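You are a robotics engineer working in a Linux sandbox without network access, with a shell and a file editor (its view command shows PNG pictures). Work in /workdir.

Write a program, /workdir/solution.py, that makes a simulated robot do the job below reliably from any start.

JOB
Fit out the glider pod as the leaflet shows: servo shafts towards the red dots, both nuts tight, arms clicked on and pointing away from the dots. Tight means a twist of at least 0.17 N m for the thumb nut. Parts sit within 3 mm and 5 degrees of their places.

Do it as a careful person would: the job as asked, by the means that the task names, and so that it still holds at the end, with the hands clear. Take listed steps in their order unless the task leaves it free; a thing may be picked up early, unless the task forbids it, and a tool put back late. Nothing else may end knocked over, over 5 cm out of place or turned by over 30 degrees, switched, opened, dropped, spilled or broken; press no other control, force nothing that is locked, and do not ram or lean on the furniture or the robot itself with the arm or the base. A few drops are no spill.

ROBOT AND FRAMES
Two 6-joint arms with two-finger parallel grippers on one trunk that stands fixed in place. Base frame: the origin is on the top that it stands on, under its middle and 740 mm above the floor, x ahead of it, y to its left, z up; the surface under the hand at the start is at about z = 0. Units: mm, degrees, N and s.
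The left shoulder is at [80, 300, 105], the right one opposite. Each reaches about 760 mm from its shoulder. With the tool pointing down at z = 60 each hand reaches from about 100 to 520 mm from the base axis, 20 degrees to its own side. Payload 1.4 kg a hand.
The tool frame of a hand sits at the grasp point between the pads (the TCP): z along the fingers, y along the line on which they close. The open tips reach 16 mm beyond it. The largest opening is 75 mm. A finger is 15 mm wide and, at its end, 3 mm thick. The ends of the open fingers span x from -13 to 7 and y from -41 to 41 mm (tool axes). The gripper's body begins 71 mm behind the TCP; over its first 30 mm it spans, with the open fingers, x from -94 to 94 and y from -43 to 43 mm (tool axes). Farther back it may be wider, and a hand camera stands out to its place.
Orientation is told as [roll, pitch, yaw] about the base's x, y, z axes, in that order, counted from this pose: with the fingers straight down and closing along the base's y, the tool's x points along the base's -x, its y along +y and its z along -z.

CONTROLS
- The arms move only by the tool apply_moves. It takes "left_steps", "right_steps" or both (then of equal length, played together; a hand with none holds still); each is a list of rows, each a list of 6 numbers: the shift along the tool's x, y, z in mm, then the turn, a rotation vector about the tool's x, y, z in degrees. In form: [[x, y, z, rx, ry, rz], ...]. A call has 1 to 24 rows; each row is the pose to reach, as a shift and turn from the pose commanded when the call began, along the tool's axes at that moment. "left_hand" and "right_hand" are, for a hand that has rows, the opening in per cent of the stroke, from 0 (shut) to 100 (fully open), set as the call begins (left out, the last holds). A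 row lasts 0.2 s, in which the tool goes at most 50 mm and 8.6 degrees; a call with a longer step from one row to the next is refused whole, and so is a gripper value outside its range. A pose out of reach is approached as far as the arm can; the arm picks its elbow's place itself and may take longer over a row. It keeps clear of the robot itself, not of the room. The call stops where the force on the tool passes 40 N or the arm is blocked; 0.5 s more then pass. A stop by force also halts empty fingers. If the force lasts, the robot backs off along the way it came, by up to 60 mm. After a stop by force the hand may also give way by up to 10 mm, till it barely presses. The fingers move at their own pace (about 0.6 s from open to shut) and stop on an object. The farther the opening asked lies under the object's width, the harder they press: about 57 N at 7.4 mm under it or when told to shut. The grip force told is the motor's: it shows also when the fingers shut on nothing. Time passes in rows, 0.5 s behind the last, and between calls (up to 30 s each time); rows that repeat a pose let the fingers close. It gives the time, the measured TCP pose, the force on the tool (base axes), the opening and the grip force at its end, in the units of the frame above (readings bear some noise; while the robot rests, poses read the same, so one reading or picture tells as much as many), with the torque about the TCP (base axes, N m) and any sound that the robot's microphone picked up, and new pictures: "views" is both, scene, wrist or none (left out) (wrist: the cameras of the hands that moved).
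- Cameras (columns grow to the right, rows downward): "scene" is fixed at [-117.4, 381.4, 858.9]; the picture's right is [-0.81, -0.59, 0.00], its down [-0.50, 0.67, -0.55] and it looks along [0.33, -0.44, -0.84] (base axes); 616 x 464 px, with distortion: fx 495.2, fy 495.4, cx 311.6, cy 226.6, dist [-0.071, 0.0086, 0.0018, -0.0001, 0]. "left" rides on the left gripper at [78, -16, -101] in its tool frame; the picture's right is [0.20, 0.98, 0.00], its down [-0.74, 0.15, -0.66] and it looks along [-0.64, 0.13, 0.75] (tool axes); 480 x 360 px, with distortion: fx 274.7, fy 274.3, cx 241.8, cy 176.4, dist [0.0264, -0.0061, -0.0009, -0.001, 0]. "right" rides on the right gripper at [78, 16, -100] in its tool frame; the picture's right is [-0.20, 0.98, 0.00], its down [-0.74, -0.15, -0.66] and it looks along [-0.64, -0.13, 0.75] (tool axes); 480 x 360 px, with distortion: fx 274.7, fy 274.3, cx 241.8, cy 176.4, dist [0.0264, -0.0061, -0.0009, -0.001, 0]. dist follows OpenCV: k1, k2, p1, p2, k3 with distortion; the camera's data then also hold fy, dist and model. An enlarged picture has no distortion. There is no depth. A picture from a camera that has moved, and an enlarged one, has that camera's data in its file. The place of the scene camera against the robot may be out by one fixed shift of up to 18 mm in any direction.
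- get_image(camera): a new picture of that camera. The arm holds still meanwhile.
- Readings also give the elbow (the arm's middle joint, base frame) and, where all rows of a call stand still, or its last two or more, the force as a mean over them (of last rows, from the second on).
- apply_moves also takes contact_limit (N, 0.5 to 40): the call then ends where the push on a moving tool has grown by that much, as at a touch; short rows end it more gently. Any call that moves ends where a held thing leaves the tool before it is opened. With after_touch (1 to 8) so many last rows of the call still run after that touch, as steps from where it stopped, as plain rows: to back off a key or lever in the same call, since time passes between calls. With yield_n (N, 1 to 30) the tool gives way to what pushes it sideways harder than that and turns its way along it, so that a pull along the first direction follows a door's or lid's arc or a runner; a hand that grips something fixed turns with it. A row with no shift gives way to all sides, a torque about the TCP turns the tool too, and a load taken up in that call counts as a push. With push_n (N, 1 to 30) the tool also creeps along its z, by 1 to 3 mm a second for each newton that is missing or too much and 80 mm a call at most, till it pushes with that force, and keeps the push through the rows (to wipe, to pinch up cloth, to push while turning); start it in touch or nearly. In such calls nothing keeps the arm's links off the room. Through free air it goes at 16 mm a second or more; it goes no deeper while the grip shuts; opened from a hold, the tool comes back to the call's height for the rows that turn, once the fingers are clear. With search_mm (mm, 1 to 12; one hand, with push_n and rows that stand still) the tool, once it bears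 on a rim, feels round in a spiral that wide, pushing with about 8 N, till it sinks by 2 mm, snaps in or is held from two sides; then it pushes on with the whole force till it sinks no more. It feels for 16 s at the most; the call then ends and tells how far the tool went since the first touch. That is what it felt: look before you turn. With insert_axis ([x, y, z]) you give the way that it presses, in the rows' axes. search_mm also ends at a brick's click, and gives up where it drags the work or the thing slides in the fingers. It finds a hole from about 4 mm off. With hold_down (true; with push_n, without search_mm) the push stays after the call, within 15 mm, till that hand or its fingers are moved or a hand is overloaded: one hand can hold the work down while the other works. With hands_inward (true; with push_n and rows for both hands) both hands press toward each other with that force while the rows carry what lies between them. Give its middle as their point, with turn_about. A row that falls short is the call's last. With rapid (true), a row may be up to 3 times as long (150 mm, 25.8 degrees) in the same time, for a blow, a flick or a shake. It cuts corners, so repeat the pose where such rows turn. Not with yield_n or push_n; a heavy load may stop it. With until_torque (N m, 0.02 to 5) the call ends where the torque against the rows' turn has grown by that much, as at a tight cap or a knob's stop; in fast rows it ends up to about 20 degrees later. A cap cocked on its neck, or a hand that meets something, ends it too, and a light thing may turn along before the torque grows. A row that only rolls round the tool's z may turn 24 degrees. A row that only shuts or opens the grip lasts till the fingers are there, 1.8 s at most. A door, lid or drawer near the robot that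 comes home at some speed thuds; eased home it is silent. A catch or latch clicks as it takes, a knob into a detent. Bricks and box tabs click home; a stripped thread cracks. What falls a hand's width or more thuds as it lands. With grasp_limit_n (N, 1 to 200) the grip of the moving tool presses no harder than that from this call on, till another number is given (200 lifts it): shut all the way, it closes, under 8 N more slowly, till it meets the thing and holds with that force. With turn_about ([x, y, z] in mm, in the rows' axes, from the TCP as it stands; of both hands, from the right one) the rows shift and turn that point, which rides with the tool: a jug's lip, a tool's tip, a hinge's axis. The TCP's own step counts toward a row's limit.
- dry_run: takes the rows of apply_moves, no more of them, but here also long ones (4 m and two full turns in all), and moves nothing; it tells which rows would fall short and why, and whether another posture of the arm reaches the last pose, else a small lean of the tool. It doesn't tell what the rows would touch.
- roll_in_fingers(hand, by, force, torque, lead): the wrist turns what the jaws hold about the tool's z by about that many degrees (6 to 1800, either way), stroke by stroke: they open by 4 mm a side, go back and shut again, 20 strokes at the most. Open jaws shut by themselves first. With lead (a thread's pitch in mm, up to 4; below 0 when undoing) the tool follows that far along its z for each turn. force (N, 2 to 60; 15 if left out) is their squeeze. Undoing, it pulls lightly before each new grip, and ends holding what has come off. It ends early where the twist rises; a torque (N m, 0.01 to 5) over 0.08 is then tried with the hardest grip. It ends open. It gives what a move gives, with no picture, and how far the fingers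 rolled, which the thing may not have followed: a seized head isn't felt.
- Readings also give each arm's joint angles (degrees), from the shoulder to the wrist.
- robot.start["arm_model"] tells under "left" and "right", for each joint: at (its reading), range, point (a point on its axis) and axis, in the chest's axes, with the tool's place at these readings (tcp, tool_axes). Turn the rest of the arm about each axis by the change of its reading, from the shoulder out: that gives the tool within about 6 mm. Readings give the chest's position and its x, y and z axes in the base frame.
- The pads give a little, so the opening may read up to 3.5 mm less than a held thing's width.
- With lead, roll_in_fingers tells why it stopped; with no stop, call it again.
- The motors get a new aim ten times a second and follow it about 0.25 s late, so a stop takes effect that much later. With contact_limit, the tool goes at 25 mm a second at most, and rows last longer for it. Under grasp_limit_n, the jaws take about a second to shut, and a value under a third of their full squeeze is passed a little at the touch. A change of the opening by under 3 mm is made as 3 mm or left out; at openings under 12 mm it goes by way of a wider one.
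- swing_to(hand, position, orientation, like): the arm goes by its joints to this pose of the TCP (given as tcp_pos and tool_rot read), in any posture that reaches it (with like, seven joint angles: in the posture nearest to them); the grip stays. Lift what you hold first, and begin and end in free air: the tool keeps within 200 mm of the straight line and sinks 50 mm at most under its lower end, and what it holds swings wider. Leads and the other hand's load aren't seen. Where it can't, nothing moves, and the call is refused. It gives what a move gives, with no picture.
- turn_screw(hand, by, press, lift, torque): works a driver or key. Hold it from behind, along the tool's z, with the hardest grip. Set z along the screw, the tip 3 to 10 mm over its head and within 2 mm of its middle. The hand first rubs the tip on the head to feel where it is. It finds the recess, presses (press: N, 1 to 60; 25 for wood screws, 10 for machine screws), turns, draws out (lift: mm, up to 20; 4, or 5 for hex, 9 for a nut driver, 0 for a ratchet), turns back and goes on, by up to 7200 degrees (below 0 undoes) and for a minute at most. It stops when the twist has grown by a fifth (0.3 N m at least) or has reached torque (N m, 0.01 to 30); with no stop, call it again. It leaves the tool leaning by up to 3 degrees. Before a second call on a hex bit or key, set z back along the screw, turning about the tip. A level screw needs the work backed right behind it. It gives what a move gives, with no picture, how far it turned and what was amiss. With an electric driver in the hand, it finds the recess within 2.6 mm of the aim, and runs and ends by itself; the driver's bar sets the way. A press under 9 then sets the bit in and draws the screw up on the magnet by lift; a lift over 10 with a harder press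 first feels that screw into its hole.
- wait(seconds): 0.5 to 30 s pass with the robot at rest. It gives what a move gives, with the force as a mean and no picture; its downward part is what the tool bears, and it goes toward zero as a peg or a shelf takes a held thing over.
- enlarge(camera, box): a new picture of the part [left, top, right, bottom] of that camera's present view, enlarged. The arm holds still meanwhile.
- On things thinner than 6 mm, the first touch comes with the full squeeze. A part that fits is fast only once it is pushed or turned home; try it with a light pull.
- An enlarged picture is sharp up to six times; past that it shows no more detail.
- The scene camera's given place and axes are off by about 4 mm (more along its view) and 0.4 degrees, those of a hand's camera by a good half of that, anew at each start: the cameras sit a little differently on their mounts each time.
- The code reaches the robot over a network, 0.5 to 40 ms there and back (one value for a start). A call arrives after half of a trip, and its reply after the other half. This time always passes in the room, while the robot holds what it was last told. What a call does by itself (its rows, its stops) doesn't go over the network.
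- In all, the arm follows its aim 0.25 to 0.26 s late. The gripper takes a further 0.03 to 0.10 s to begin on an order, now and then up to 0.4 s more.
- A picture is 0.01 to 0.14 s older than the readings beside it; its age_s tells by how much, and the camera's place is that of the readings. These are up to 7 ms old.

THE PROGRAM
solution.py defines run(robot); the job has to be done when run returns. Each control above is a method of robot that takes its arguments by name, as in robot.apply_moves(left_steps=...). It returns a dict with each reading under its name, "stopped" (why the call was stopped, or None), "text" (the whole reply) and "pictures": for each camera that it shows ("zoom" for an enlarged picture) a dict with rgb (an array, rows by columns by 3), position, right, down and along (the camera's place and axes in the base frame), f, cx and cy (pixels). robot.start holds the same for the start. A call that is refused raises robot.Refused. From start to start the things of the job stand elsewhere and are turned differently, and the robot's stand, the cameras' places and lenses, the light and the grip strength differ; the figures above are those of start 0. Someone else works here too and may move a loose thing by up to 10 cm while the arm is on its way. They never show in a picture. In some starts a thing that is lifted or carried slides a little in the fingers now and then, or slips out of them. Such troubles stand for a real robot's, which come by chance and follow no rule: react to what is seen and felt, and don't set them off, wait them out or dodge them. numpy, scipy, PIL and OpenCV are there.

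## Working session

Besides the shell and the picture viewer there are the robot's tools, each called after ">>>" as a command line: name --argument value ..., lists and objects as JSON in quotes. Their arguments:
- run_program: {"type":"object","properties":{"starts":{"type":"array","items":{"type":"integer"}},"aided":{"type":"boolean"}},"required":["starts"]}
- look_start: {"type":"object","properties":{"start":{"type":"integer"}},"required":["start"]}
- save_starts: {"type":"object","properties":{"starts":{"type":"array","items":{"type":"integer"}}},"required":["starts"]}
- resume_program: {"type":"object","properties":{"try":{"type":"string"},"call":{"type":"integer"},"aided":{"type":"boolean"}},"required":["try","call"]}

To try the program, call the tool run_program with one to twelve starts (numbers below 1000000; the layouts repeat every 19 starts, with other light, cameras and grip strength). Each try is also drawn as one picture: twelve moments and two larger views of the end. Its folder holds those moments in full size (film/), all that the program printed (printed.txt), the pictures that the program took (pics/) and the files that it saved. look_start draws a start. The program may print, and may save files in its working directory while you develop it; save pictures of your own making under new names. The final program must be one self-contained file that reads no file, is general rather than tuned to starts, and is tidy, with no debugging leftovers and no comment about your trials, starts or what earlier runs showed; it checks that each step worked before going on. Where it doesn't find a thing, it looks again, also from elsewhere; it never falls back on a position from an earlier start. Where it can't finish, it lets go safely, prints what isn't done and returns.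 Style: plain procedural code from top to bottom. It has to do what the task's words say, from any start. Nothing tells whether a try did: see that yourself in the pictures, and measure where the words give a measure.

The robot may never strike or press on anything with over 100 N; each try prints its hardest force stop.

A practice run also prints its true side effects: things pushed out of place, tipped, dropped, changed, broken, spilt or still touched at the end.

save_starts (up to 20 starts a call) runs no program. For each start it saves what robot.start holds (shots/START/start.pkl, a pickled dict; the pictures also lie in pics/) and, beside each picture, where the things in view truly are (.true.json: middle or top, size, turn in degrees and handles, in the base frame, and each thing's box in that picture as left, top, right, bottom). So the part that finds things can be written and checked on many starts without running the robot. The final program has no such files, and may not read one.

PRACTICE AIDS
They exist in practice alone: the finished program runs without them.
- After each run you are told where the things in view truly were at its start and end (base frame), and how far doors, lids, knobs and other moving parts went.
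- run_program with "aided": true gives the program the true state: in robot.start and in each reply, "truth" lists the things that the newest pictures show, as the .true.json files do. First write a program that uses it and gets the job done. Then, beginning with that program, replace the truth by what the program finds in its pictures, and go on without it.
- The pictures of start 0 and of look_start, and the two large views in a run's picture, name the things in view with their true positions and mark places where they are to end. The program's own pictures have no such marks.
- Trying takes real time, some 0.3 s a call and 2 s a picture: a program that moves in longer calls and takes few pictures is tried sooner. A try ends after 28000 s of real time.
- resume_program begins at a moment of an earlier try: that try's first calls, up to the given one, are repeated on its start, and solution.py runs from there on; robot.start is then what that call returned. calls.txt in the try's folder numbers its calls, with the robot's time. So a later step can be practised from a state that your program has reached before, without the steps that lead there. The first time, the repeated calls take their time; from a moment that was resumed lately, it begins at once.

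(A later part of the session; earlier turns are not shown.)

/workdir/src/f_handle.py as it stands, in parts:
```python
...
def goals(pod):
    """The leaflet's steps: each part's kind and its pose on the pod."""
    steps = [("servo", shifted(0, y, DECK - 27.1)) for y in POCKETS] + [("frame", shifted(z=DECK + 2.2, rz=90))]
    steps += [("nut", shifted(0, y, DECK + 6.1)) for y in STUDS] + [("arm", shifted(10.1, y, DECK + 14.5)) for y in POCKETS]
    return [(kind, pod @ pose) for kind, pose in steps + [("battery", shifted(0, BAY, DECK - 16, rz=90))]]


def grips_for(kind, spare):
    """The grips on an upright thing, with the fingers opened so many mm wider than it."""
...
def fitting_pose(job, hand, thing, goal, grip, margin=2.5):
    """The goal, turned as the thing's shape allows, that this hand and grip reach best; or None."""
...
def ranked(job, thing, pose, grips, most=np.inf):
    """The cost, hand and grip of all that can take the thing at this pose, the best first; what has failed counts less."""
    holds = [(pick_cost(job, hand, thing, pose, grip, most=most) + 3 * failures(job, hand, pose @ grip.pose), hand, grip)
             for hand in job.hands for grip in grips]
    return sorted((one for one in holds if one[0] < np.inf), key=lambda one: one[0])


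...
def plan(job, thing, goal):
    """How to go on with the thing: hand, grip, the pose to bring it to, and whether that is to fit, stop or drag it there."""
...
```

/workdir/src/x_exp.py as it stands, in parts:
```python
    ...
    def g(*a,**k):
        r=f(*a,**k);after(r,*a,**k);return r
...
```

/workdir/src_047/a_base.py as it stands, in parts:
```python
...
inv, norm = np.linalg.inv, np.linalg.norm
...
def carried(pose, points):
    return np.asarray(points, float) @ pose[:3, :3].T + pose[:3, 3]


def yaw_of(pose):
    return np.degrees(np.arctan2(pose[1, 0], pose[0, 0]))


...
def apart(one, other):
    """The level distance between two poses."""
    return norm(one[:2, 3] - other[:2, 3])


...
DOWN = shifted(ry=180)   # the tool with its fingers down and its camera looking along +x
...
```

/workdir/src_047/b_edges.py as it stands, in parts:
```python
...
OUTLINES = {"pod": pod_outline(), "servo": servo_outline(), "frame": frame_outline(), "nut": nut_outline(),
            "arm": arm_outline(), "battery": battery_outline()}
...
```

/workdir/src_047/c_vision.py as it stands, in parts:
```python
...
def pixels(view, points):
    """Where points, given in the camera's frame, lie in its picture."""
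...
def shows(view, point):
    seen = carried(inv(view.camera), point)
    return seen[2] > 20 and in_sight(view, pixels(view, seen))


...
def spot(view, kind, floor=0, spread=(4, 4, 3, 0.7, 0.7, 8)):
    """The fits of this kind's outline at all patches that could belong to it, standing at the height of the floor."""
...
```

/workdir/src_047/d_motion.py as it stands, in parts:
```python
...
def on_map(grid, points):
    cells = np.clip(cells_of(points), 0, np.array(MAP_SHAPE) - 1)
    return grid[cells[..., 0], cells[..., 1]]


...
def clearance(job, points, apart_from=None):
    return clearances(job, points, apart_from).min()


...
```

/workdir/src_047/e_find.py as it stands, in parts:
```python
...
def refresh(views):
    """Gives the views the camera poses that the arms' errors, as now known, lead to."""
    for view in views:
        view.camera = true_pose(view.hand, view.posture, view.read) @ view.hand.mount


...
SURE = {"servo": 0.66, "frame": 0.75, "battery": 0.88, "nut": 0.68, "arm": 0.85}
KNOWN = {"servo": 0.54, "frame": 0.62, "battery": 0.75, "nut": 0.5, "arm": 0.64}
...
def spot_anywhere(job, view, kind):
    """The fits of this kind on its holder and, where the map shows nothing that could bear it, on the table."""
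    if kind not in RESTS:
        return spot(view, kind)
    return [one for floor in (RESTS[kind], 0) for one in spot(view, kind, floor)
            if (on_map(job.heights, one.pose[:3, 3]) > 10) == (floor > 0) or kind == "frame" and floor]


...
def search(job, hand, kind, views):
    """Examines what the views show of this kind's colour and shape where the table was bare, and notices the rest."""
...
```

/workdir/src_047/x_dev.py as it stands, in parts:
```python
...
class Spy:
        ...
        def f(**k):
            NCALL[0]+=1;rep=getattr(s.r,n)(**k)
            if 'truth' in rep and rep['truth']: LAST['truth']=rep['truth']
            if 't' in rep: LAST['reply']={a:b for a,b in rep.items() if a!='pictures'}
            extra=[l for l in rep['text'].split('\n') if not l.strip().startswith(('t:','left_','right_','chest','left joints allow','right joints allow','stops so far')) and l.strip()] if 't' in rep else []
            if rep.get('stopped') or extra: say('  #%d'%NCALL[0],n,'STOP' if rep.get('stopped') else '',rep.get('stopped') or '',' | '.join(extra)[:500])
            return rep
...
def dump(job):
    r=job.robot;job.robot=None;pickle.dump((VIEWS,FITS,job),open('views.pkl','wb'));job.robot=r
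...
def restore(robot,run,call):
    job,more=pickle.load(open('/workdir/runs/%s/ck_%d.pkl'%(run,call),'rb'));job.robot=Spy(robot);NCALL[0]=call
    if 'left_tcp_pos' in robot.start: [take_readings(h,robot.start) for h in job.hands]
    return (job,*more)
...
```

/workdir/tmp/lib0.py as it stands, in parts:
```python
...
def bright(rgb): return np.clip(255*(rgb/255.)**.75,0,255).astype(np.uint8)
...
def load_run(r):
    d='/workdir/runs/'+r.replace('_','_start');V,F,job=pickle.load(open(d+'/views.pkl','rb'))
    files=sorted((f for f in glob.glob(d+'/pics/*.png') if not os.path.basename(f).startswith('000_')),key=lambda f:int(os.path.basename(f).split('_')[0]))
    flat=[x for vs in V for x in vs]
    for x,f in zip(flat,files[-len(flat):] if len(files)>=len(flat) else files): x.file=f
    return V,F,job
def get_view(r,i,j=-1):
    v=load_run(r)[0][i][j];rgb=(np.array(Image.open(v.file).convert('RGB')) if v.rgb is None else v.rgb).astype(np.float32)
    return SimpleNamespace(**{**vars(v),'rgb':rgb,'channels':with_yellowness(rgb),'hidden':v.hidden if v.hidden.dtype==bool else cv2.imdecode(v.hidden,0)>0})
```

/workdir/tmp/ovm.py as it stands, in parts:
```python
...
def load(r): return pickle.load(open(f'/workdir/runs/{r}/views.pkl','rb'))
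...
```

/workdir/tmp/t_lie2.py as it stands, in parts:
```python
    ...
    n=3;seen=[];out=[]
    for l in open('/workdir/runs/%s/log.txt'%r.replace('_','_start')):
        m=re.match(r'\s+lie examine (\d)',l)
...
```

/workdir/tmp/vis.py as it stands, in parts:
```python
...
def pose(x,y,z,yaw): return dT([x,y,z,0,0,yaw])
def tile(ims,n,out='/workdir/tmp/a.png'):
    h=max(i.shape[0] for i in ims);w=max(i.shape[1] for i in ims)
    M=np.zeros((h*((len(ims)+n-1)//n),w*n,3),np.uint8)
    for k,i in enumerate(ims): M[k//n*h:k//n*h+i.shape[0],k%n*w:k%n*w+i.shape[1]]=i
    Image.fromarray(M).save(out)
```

View /workdir/tmp/a.png

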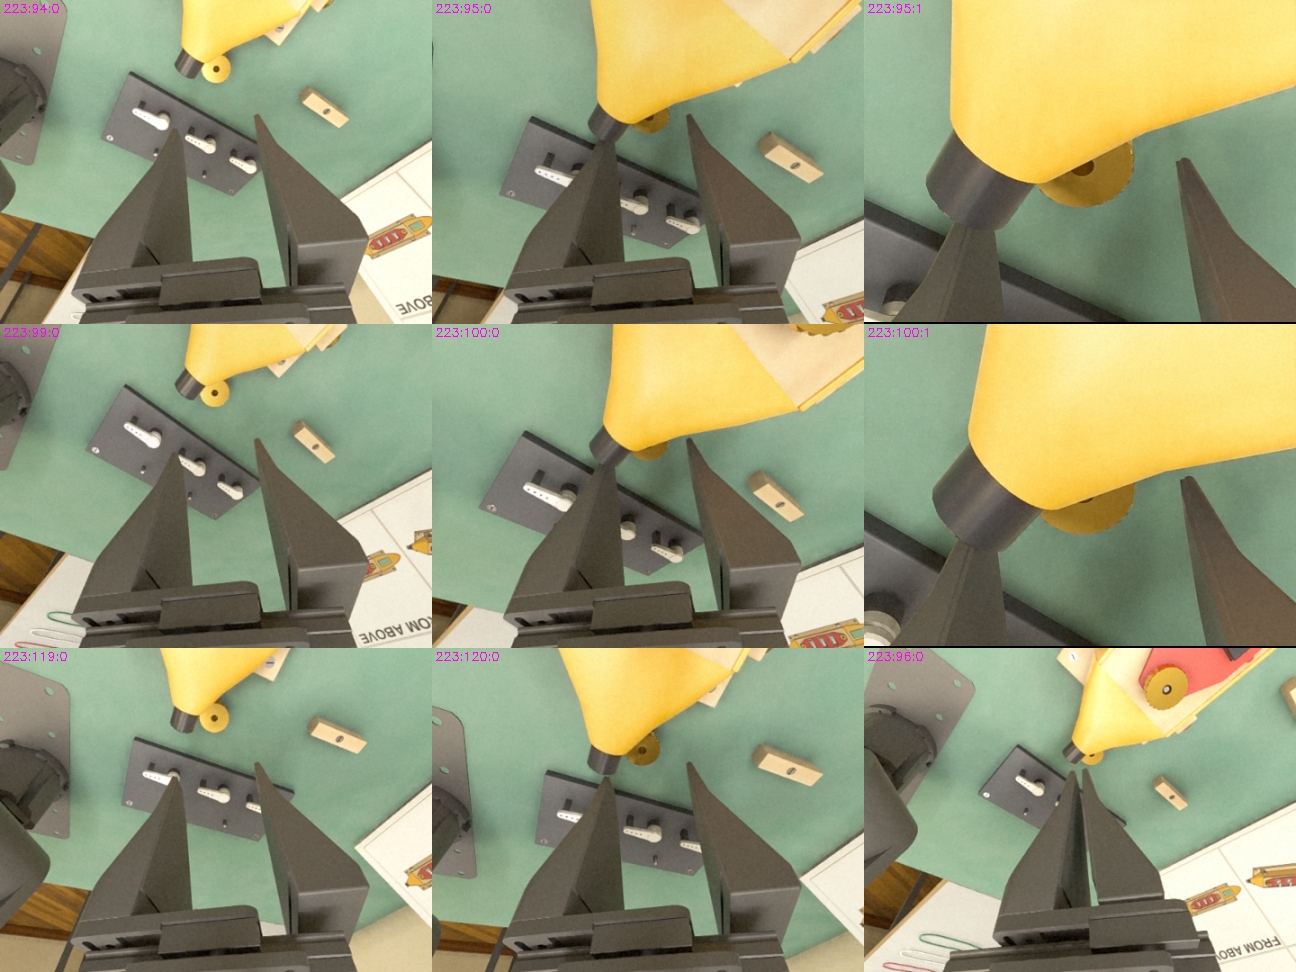

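```bash
cd /workdir/tmp && cat > t8.py <<'EOF'
from lib0 import *
r='047_223';V,F,job=load_run(r)
pod=job.pod.pose;print(pod[:3,3],yaw_of(pod))
tail=carried(pod,(0,-180,35))
c=[]
for i,vs in enumerate(V):
    v=get_view(r,i,0)
    v.hand=[h for h in job.hands if h.name==v.hand][0]
    if i<40: refresh([v])
    if shows(v,tail) and norm(v.camera[:3,3]-tail)<330:
        d=inv(pod)[:3,:3]@(v.camera[:3,3]-tail);c.append((i,v,np.degrees(np.arctan2(d[1],d[0])),np.degrees(np.arcsin(d[2]/norm(d))),norm(d)))
print([(i,int(a),int(e),int(n)) for i,v,a,e,n in c])
import sys
pick=[int(x) for x in sys.argv[1:]]
ims=[]
for i,v,a,e,n in c:
    if i in pick:
        sc=4;uv=pixels(v,carried(inv(v.camera),tail));im=cv2.resize(bright(v.rgb),None,fx=sc,fy=sc,interpolation=cv2.INTER_CUBIC)
        def ring3(y,rx,rz,z,col):
            t=np.linspace(0,2*np.pi,40);P=np.c_[rx*np.cos(t),np.full(40,y),z+rz*np.sin(t)]
            U=(pixels(v,carried(inv(v.camera)@pod,P))+.5)*sc-.5
            cv2.polylines(im,[U.astype(np.int32)],True,col,1,cv2.LINE_AA)
        for args in eval(open('rings.txt').read()): ring3(*args,(255,0,255))
        x,y=(uv*sc).astype(int);im=cv2.copyMakeBorder(im,400,400,400,400,0)[y+180:y+620,x+180:x+620].copy();cv2.putText(im,'%d az%d el%d'%(i,a,e),(3,14),0,0.5,(255,0,255),1);ims.append(im)
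if ims: tile(ims,3)
EOF
echo "[(-200,8,8,35),(-182,12,12,35),(-150,25,18,35),(-115,38,21,35)]" > rings.txt; OMP_NUM_THREADS=1 python t8.py
```

```text
[188.46   5.66   0.  ] 0.6837584478839707
[(17, 91, 61, 244), (19, 28, 69, 226), (20, -82, 53, 268), (24, 106, 32, 307), (25, 97, 41, 277), (28, 91, 36, 320), (29, 122, 52, 242), (48, 56, 50, 226), (49, 56, 50, 223), (50, 56, 49, 220), (51, 56, 49, 220), (52, 56, 48, 219), (94, 104, 67, 194), (95, 106, 55, 127), (96, 127, 60, 229), (97, -144, 62, 226), (98, -63, 56, 240), (99, 112, 68, 192), (100, 114, 55, 125), (101, 126, 61, 229), (102, -144, 62, 224), (103, -63, 56, 239), (104, 134, 70, 188), (105, 134, 56, 118), (106, 126, 60, 228), (107, -143, 62, 227), (108, -63, 56, 239), (109, 109, 67, 192), (110, 113, 55, 124), (111, 127, 60, 231), (112, -144, 62, 226), (113, -64, 56, 239), (114, 132, 70, 190), (115, 135, 57, 119), (116, 126, 60, 228), (117, -143, 62, 227), (118, -63, 56, 240), (119, 92, 65, 194), (120, 94, 57, 150), (121, 126, 60, 230), (122, -143, 62, 226), (123, -63, 56, 239), (124, 112, 68, 191), (125, 116, 55, 125), (126, 126, 60, 229), (127, -142, 62, 227), (128, -63, 56, 240), (129, 112, 68, 192), (130, 114, 54, 126), (131, 128, 60, 228), (132, -144, 62, 226), (133, -63, 56, 238), (134, 96, 66, 195), (135, 126, 60, 228), (136, -143, 62, 227), (137, -63, 56, 239), (138, 134, 70, 189), (139, 135, 56, 118), (140, 126, 60, 230), (141, -143, 62, 226), (142, -63, 56, 239), (143, 93, 66, 194), (144, 127, 60, 229), (145, -145, 62, 226), (146, -63, 56, 239), (147, 93, 66, 195), (148, 94, 57, 149), (149, 127, 60, 231), (150, -143, 62, 227), (151, -63, 56, 238), (152, 113, 68, 192), (153, 115, 56, 126), (154, 126, 60, 230), (155, -144, 62, 225), (156, -63, 56, 240), (157, 113, 68, 192), (158, 114, 55, 126), (159, 126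, 60, 228), (160, -144, 62, 227), (161, -63, 56, 238), (162, 134, 70, 186), (163, 135, 57, 120), (164, 126, 61, 229), (165, -144, 62, 226), (166, -63, 56, 239), (167, 90, 66, 195), (168, 94, 57, 148), (169, 126, 60, 230), (170, -143, 62, 228), (171, -63, 57, 238)]
```

```bash
cd /workdir/tmp && OMP_NUM_THREADS=1 python t8.py 19 20 96 97 98 119 > /dev/null
```

```text
(no output)
```

View /workdir/tmp/a.png

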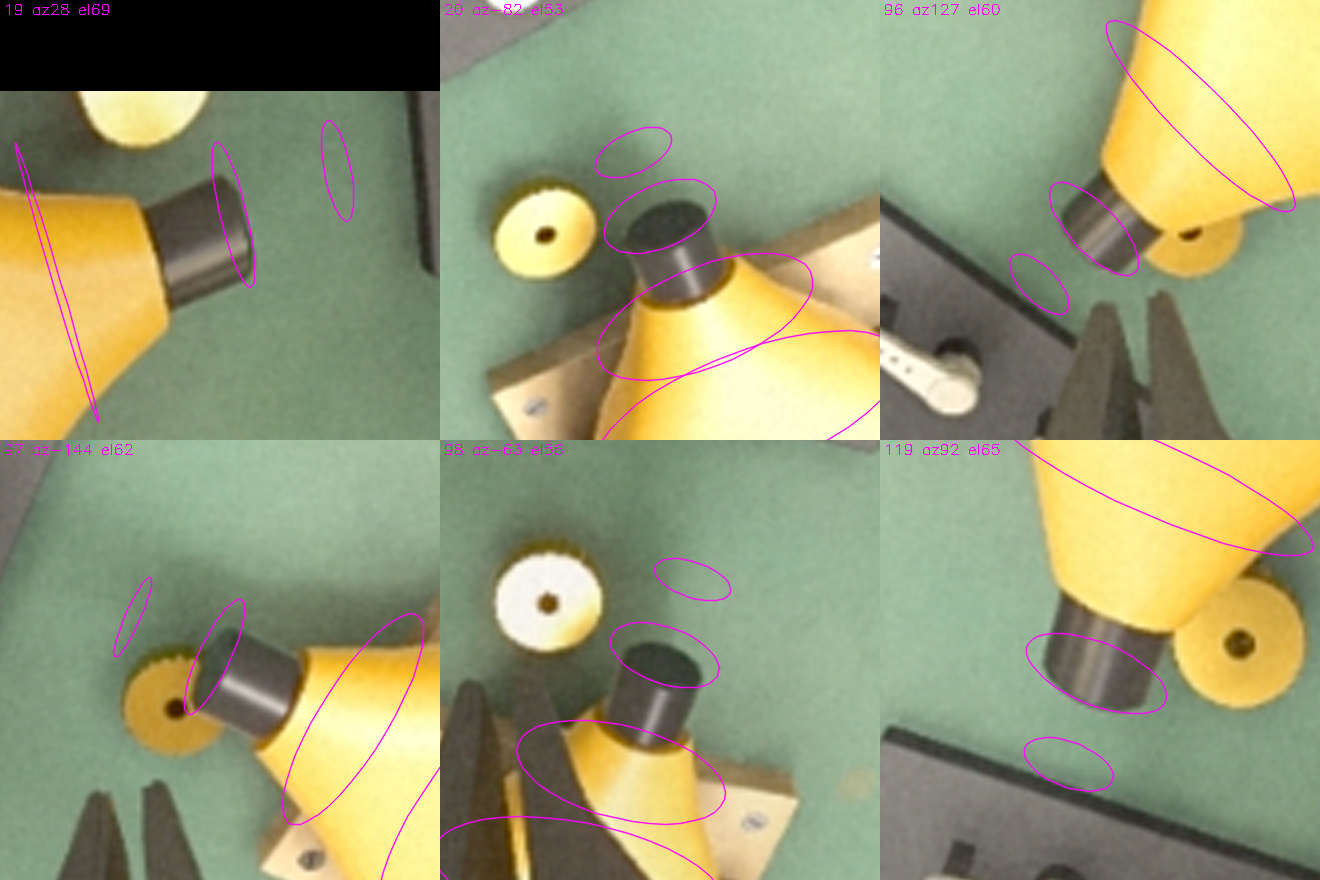

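```bash
cd /workdir/tmp && ls ../runs/047_start223/ | tr '\n' ' '; cat > t9.py <<'EOF'
import lib0,sys,time
from lib0 import *
lib0.allowed=lambda *a: True
job,_=pickle.load(open('/workdir/runs/%s/ck_%s.pkl'%(sys.argv[1],sys.argv[2]),'rb'))
kind=sys.argv[3];goal=[g for k,g in goals(job.pod.pose) if k==kind][int(sys.argv[4])]
job.tried=[]
for t in job.things:
    if t.kind==kind and t.state=='loose':
        print(t.pose[:3,3])
        for spare in (19,9):
            hs=ranked(job,t,t.pose,grips_for(kind,spare))
            print(spare,[(round(c,1),h.name[0],g.lean,int(yaw_of(t.pose@g.pose@DOWN)),fitting_pose(job,h,t,goal,g) is not None) for c,h,g in hs[:14]])
        t0=time.time();w=plan(job,t,goal);print('plan',w and (w.hand.name,w.grip.lean,w.grip.opening,w.aim,w.cost,w.pose[:3,3]),time.time()-t0)
EOF
OMP_NUM_THREADS=1 python t9.py 047_start223 660 nut 1 | sed 's/np.float64//g'
```

```text
calls.txt ck_1034.pkl ck_1069.pkl ck_1107.pkl ck_1144.pkl ck_1184.pkl ck_121.pkl ck_1223.pkl ck_190.pkl ck_232.pkl ck_286.pkl ck_331.pkl ck_391.pkl ck_615.pkl ck_660.pkl ck_699.pkl ck_738.pkl ck_777.pkl ck_816.pkl ck_855.pkl ck_891.pkl ck_929.pkl ck_960.pkl ck_999.pkl film film.png log.txt pics printed.txt solution.py views.pkl [ 215.42 -170.49   -2.  ]
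19 [((11.5), 'r', 0, -36, True), ((11.9), 'r', -12, -36, False), ((13.6), 'r', 24, 143, False), ((15.1), 'r', 0, -16, True), ((17.1), 'l', 12, -36, False), ((17.1), 'r', 12, -36, False), ((21.0), 'r', -24, -36, False), ((21.1), 'r', -37, -36, False), ((22.6), 'r', -12, -16, False), ((23.3), 'r', -24, -16, False), ((24.9), 'r', -37, -16, False), ((25.2), 'r', -37, -56, False)]
9 [((13.1), 'r', 0, -36, True), ((19.6), 'r', -12, -36, False), ((20.2), 'r', -24, -36, False), ((23.1), 'r', -37, -36, False)]
plan ('right', 0, 43, 'fit', (11.477477068801363), array([187.39,  95.66,  62.3 ])) 0.8753600120544434
```

```bash
cd /workdir/tmp && cat > t10.py <<'EOF'
from lib0 import *
r='047_221';V,F,job=load_run(r)
p=np.array([405,-163,21.])
ims=[]
for i,vs in enumerate(V):
    v=get_view(r,i,0)
    v.hand=[h for h in job.hands if h.name==v.hand][0]
    if i<40: refresh([v])
    if shows(v,p) and norm(v.camera[:3,3]-p)<380:
        fs=[(round(o.share,2),o.hits,o.pose[:3,3].round().tolist()) for fl in (16,) for o in spot(v,'arm',fl) if norm(o.pose[:2,3]-p[:2])<30]
        print(i,int(norm(v.camera[:3,3]-p)),fs, on_map(job.heights,p))
        sc=3;uv=pixels(v,carried(inv(v.camera),p));im=cv2.resize(v.rgb.astype(np.uint8),None,fx=sc,fy=sc,interpolation=cv2.INTER_CUBIC)
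        x,y=(uv*sc).astype(int);im=cv2.copyMakeBorder(im,400,400,400,400,0)[y+280:y+520,x+240:x+560].copy();cv2.putText(im,'%d'%i,(3,14),0,0.5,(255,0,255),1);ims.append(im)
tile(ims[:16],4)
EOF
OMP_NUM_THREADS=1 python t10.py; sed -n 135,215p ../src/c_vision.py
```

```text
11 305 [(0.66, 33, [401.0, -161.0, 15.0]), (0.66, 33, [401.0, -161.0, 15.0])] 35.0
13 327 [(0.46, 23, [402.0, -161.0, 16.0]), (0.06, 3, [388.0, -171.0, 16.0])] 35.0
14 304 [(0.68, 34, [401.0, -163.0, 16.0])] 35.0
16 326 [(0.46, 23, [401.0, -161.0, 17.0]), (0.08, 4, [387.0, -174.0, 16.0])] 35.0
18 337 [(0.46, 23, [402.0, -159.0, 16.0]), (0.44, 22, [402.0, -159.0, 16.0])] 35.0
25 365 [(0.5, 25, [407.0, -169.0, 14.0])] 35.0
29 321 [(0.62, 31, [406.0, -162.0, 14.0]), (0.62, 31, [406.0, -162.0, 14.0])] 35.0
62 315 [(0.62, 31, [405.0, -166.0, 14.0])] 35.0
73 329 [] 35.0
74 327 [] 35.0
75 324 [] 35.0
76 324 [] 35.0
77 297 [(0.94, 47, [405.0, -160.0, 15.0]), (0.94, 47, [405.0, -160.0, 15.0])] 35.0
78 247 [(0.72, 36, [404.0, -163.0, 17.0])] 35.0
79 178 [(0.92, 46, [403.0, -161.0, 15.0]), (0.92, 46, [403.0, -161.0, 16.0]), (0.94, 47, [403.0, -162.0, 15.0])] 35.0
80 176 [(0.88, 44, [403.0, -162.0, 15.0]), (0.9, 45, [403.0, -162.0, 16.0])] 35.0
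81 167 [(0.84, 42, [403.0, -162.0, 18.0]), (0.78, 39, [403.0, -162.0, 18.0])] 35.0
82 167 [(0.72, 36, [403.0, -162.0, 17.0]), (0.72, 36, [403.0, -162.0, 17.0])] 35.0
83 239 [(0.98, 49, [405.0, -162.0, 14.0]), (0.98, 49, [405.0, -162.0, 14.0])] 35.0
84 165 [(0.82, 41, [406.0, -163.0, 15.0]), (0.84, 42, [406.0, -163.0, 15.0])] 35.0
85 168 [(0.86, 43, [406.0, -164.0, 15.0])] 35.0
90 330 [(0.52, 26, [406.0, -165.0, 14.0]), (0.54, 27, [406.0, -165.0, 14.0])] 35.0
91 329 [] 35.0
92 231 [(0.6, 30, [403.0, -162.0, 18.0])] 35.0
93 191 [(0.92, 46, [401.0, -161.0, 18.0])] 35.0
95 337 [(0.48, 24, [410.0, -165.0, 15.0])] 35.0
96 335 [(0.5, 25, [407.0, -162.0, 15.0])] 35.0
97 333 [(0.52, 26, [406.0, -162.0, 15.0])] 35.0
98 333 [(0.5, 25, [407.0, -163.0, 15.0]), (0.52, 26, [406.0, -162.0, 15.0])] 35.0
99 334 [(0.54, 27, [409.0, -164.0, 14.0])] 35.0
100 333 [(0.5, 25, [407.0, -162.0, 16.0])] 35.0
101 337 [(0.48, 24, [407.0, -162.0, 15.0])] 35.0
102 335 [(0.6, 30, [407.0, -162.0, 14.0])] 35.0
103 334 [(0.52, 26, [407.0, -163.0, 15.0])] 35.0
104 331 [(0.54, 27, [406.0, -161.0, 15.0])] 35.0
105 333 [(0.52, 26, [406.0, -162.0, 16.0])] 35.0
106 335 [(0.5, 25, [406.0, -162.0, 15.0])] 35.0
107 342 [(0.56, 28, [407.0, -162.0, 15.0])] 35.0
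108 271 [(0.94, 47, [406.0, -160.0, 16.0]), (0.94, 47, [406.0, -160.0, 16.0])] 35.0
109 238 [] 35.0
110 233 [(0.94, 47, [407.0, -161.0, 15.0])] 35.0
124 295 [(0.68, 34, [401.0, -162.0, 17.0])] 35.0
126 345 [(0.44, 22, [403.0, -161.0, 17.0]), (0.22, 11, [388.0, -160.0, 17.0])] 35.0
130 338 [(0.66, 33, [401.0, -162.0, 16.0])] 35.0
142 315 [(0.44, 22, [401.0, -161.0, 17.0]), (0.18, 9, [388.0, -163.0, 16.0])] 35.0
144 327 [(0.6, 30, [401.0, -159.0, 17.0]), (0.22, 11, [388.0, -158.0, 16.0])] 35.0
156 289 [(0.68, 34, [401.0, -162.0, 17.0]), (0.08, 4, [397.0, -173.0, 17.0])] 35.0
158 362 [(0.24, 12, [389.0, -160.0, 17.0])] 35.0
162 329 [(0.64, 32, [400.0, -163.0, 17.0])] 35.0
            slopes.append(np.array(moved).T[good])
            misses.append(offset[good])
            scales.append(span[good] / 4)
        if sum(map(len, misses)) < 6:
            return SimpleNamespace(pose=guess, share=0.0, hits=0)
        slopes, misses, scales = np.vstack(slopes), np.concatenate(misses), np.concatenate(scales)
        strayed, step = as_step(inv(guess @ pivot) @ pose @ pivot), np.zeros(6)
        for soften in (3, 2, 1.3, 1, 1):
            weights = 1 / (1 + ((misses - slopes @ step) / (scales * soften)) ** 2) ** 2 / scales ** 2
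            step = np.linalg.solve(slopes.T @ (slopes * weights[:, None]) + np.diag(stiffness),
                                   slopes.T @ (weights * misses) - stiffness * strayed)
        pose = pose @ pivot @ shifted(*step) @ inv(pivot)
    hits = int((abs(misses - slopes @ step) < 1.5 * scales).sum())
    return SimpleNamespace(pose=pose, share=hits / sum(map(len, parts)), hits=hits)


# ---------------------------------------------------------------- spotting things in a picture

def on_plane(view, uv, height):
    """Where the lines of sight through these pixels meet a level plane."""
    matrix = np.array([[view.fx, 0, view.cx], [0, view.fy, view.cy], [0, 0, 1]])
    flat = cv2.undistortPoints(np.asarray(uv, float).reshape(-1, 1, 2), matrix, view.dist)[:, 0]
    rays = np.c_[flat, np.ones(len(flat))] @ view.camera[:3, :3].T
    return view.camera[:3, 3] + rays * ((height - view.camera[2, 3]) / np.minimum(rays[:, 2], -0.05))[:, None]


def whiteness(rgb):
    return rgb.min(2)


def redness(rgb):
    return (rgb[..., 0] - rgb[..., 1]) / (rgb[..., 0] + rgb[..., 1] + 20)


def brassiness(rgb):
    return (rgb[..., 0] - rgb[..., 2]) / (rgb[..., 0] + rgb[..., 2] + 20)


def patches(view, measure, levels, height, size):
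    """The poses on the table under level patches or holes of this length and width."""
    values, found = measure(cv2.GaussianBlur(view.rgb, (0, 0), 0.7)), []
    for level in levels:
        for contour in cv2.findContours((values > level).astype(np.uint8), cv2.RETR_LIST, cv2.CHAIN_APPROX_SIMPLE)[0]:
            if cv2.contourArea(contour) < 25 or not in_sight(view, contour[:, 0], 0).all():
                continue
            (x, y), sides, angle = cv2.minAreaRect(on_plane(view, contour, height)[:, :2].astype(np.float32))
            pose = shifted(x, y, rz=angle if sides[0] > sides[1] else angle + 90)
            fitting = (abs(np.sort(sides)[::-1] - size) < 2 + 0.25 * np.array(size)).all()
            if fitting and norm(view.camera[:2, 3] - (x, y)) < 450 and all(apart(pose, other) > 2 for other in found):
                found.append(pose)
    return found


# How each kind shows: a measure of colour, its levels, the patch's height and size, and the thing's poses from there.
WHITE_LEVELS = (190, 160, 130, 100, 220)
MARKS = {
    "pod": (whiteness, (100, 70, 130), DECK, (40.6, 20.6),
            [shifted(rz=turn) @ shifted(y=y) for turn in (0, 180) for y in POCKETS]),
    "servo": (whiteness, WHITE_LEVELS, 39, (19, 16), [shifted(rz=turn) @ shifted(8) for turn in (0, 90, 180, 270)]),
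    "frame": (redness, (0.3,), 2, (41, 20), [shifted(0, y, rz=90) for y in POCKETS]),
    "nut": (brassiness, (0.3, 0.12, 0.5), 11, (26, 23), [shifted()]),
    "arm": (whiteness, WHITE_LEVELS, 8, (34, 14), [shifted(rz=turn) @ shifted(10.5) for turn in (0, 180)]),
    "battery": (whiteness, WHITE_LEVELS, 29, (42, 18), [shifted()]),
}


def spot(view, kind, floor=0, spread=(4, 4, 3, 0.7, 0.7, 8)):
    """The fits of this kind's outline at all patches that could belong to it, standing at the height of the floor."""
    measure, levels, height, size, offsets = MARKS[kind]
    found = []
    for patch in patches(view, measure, levels, floor + height, size):
        fits = [fit([view], OUTLINES[kind], guess, spread, 4, solids_at(kind, guess))
                for guess in (raised(patch @ offset, floor) for offset in offsets)]
        found.append(max(fits, key=lambda one: one.hits * one.share))
    return found
```

View /workdir/tmp/a.png

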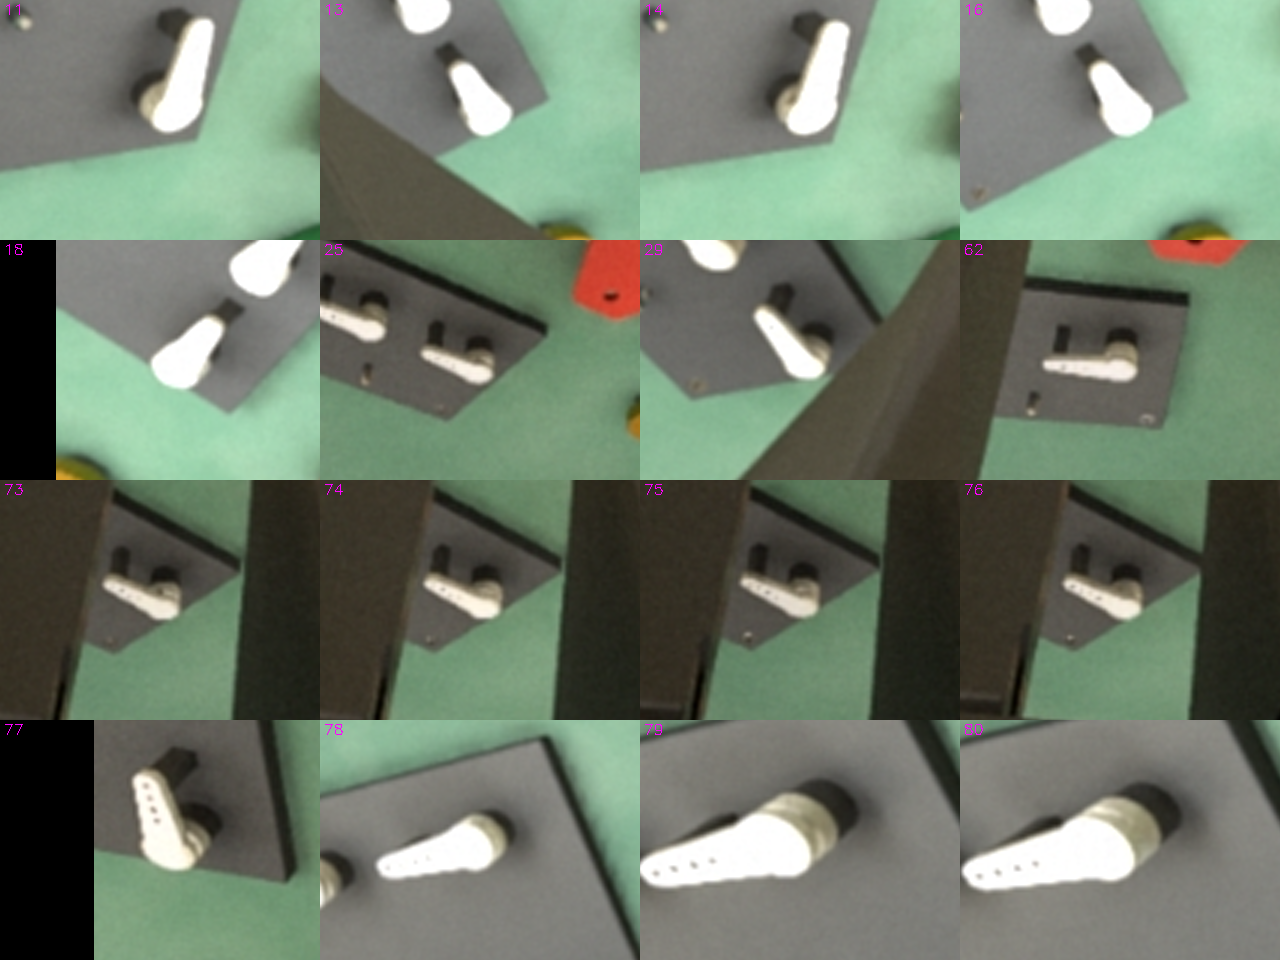

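```bash
cd /workdir/tmp && cat > t11.py <<'EOF'
from lib0 import *
import sys,re
from multiprocessing import Pool
def one(d):
    r=os.path.basename(d).replace('start','');V,F,job=load_run(r)
    cks=sorted(int(f[3:-4]) for f in os.listdir(d) if f.startswith('ck_'))
    if not cks: return []
    j0,_=pickle.load(open(d+'/ck_%d.pkl'%cks[0],'rb'))
    n=int(re.search(r'v(\d+) find_again',open(d+'/log.txt').read()).group(1))
    c=[]
    for i in range(n):
        if len(V[i])>1: continue
        v=get_view(r,i,0);v.hand=[h for h in j0.hands if h.name==v.hand][0];refresh([v])
        for kind in SURE:
            for o in spot_anywhere(j0,v,kind):
                if o.hits<0.4*len(OUTLINES[kind]): continue
                same=[x for x in c if x[0]==kind and apart(x[1],o.pose)<16]
                if same: same[0][2].append(o.share)
                else: c.append([kind,o.pose,[o.share]])
    out=[]
    origins=[(w.thing.kind,w.origin) for w in getattr(job,'done',[])]
    for kind,p,s in c:
        st=[t.state for t in j0.things if t.kind==kind and apart(t.pose,p)<16]
        out.append((r,kind,p[:3,3].round().tolist(),round(max(s),2),len(s),st[0] if st else None,float(clearance(j0,p[None,:3,3]+(0,0,60)))))
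    return out
ds=sorted(glob.glob('/workdir/runs/038_*')+glob.glob('/workdir/runs/040_*')+glob.glob('/workdir/runs/047_*'))
with Pool(8) as P: R=sum(P.map(one,ds),[])
pickle.dump(R,open('cands.pkl','wb'))
for kind in SURE:
    print(kind,'loose',np.sort([x[3] for x in R if x[1]==kind and x[5]=='loose'])[:10])
    rest=sorted([x for x in R if x[1]==kind and x[5]!='loose' and x[3]>KNOWN[kind]-0.2],key=lambda x:-x[3])
    print('   ',len(rest),[(x[0][4:],x[2][:2],x[3],x[4],int(x[6])) for x in rest[:22]])
EOF
nproc; OMP_NUM_THREADS=1 timeout 550 python t11.py | sed 's/np.float64//g; s/\.0\b//g'
```

```text
2
servo loose [0.76 0.81 0.83 0.85 0.85 0.87 0.87 0.88 0.88 0.88]
    0 []
frame loose [0.97 0.97 0.98 0.98 0.98 0.98 0.98 0.99 0.99 0.99]
    0 []
battery loose [1. 1. 1. 1. 1. 1. 1. 1. 1. 1.]
    72 [('212', [220, 507], 0.83, 2, 191), ('230', [435, 429], 0.77, 1, 183), ('239', [238, 232], 0.75, 1, 10), ('228', [238, 454], 0.75, 1, 140), ('205', [254, 399], 0.73, 1, 152), ('215', [559, 104], 0.73, 1, 0), ('227', [398, 428], 0.73, 1, 163), ('229', [355, 434], 0.73, 2, 191), ('201', [328, 241], 0.71, 1, 8), ('203', [238, -31], 0.71, 1, 11), ('205', [210, 398], 0.71, 1, 111), ('206', [350, 410], 0.71, 2, 177), ('216', [603, 108], 0.71, 2, 0), ('218', [605, 207], 0.71, 1, 0), ('221', [329, 196], 0.71, 3, 7), ('226', [331, 445], 0.71, 1, 154), ('229', [442, 431], 0.71, 1, 175), ('203', [363, 486], 0.69, 1, 164), ('207', [228, 137], 0.69, 1, 8), ('208', [306, 426], 0.69, 1, 178), ('209', [221, 137], 0.69, 1, 7), ('209', [221, 136], 0.69, 1, 8)]
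nut loose [0.68 0.68 0.73 0.73 0.75 0.75 0.77 0.77 0.77 0.77]
    39 [('213', [471, -381], 0.64, 5, 85), ('223', [540, -154], 0.64, 1, 0), ('206', [199, -375], 0.61, 3, 92), ('217', [221, -463], 0.61, 1, 147), ('220', [359, 1], 0.61, 1, 18), ('204', [541, -155], 0.59, 1, 0), ('204', [543, -155], 0.57, 1, 0), ('224', [541, -179], 0.57, 1, 0), ('204', [556, -137], 0.55, 1, 0), ('212', [556, -252], 0.55, 1, 0), ('223', [552, -139], 0.55, 1, 0), ('224', [530, -192], 0.55, 1, 0), ('226', [522, -32], 0.55, 1, 0), ('207', [524, -34], 0.52, 1, 0), ('207', [523, -35], 0.52, 1, 0), ('215', [610, -123], 0.52, 1, 0), ('204', [552, -139], 0.5, 1, 0), ('205', [547, -165], 0.48, 1, 0), ('228', [534, -110], 0.48, 1, 0), ('207', [532, -6], 0.45, 2, 0), ('209', [536, -113], 0.45, 1, 0), ('207', [546, -26], 0.45, 1, 0)]
arm loose [0.86 0.88 0.88 0.88 0.9  0.9  0.9  0.92 0.92 0.92]
    197 [('202', [499, -86], 0.72, 3, 46), ('206', [498, 247], 0.72, 1, 31), ('220', [393, 180], 0.72, 9, 48), ('203', [467, 167], 0.7, 1, 45), ('205', [307, 85], 0.7, 6, 48), ('208', [490, -29], 0.7, 3, 46), ('210', [400, 254], 0.7, 1, 30), ('229', [400, 254], 0.7, 1, 32), ('203', [461, 190], 0.68, 11, 46), ('203', [481, 212], 0.68, 2, 34), ('211', [535, 251], 0.68, 2, 47), ('211', [373, -243], 0.68, 8, 68), ('221', [402, -163], 0.68, 10, 68), ('227', [489, -30], 0.68, 3, 45), ('201', [393, 180], 0.66, 9, 48), ('205', [330, 92], 0.66, 2, 47), ('206', [480, 257], 0.66, 2, 46), ('209', [229, 282], 0.66, 6, 42), ('209', [229, 281], 0.66, 4, 43), ('214', [292, 85], 0.66, 6, 47), ('237', [497, 166], 0.66, 6, 47), ('239', [393, 185], 0.66, 7, 50)]
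```

```bash
cd /workdir && ls && wc -l src/*.py && cat build.sh dev.sh
```

```text
__pycache__
build.sh
dev.sh
pics
runs
shots
solution.py
src
src_020
src_022
src_025
src_032
src_034
src_038
src_047
start0
tmp
   176 src/a_base.py
   134 src/b_edges.py
   209 src/c_vision.py
   146 src/c_wshapes.py
   243 src/d_motion.py
   299 src/e_find.py
   409 src/f_handle.py
   164 src/g_fit.py
   102 src/h_main.py
    44 src/x_dev.py
    35 src/x_drop.py
    32 src/x_drop2.py
    39 src/x_drop3.py
    20 src/x_dry.py
    71 src/x_exp.py
     6 src/x_force.py
    30 src/x_pos.py
     1 src/x_res.py
    13 src/x_sw.py
    20 src/x_t1.py
  2193 total
#!/bin/bash
# build.sh [extra dev files]: concatenates the sources into solution.py
cd /workdir
cat src/[a-h]_*.py "$@" > solution.py && python -m py_compile solution.py && wc -l solution.py
#!/bin/bash
# dev.sh [RUN CALL]: builds the logging version, optionally resuming from a checkpoint
cd /workdir
if [ -n "$1" ]; then echo "RESUME=('$1',$2)" > src/x_res.py; else echo "RESUME=None" > src/x_res.py; fi
./build.sh src/x_dev.py src/x_exp.py src/x_res.py; date
```

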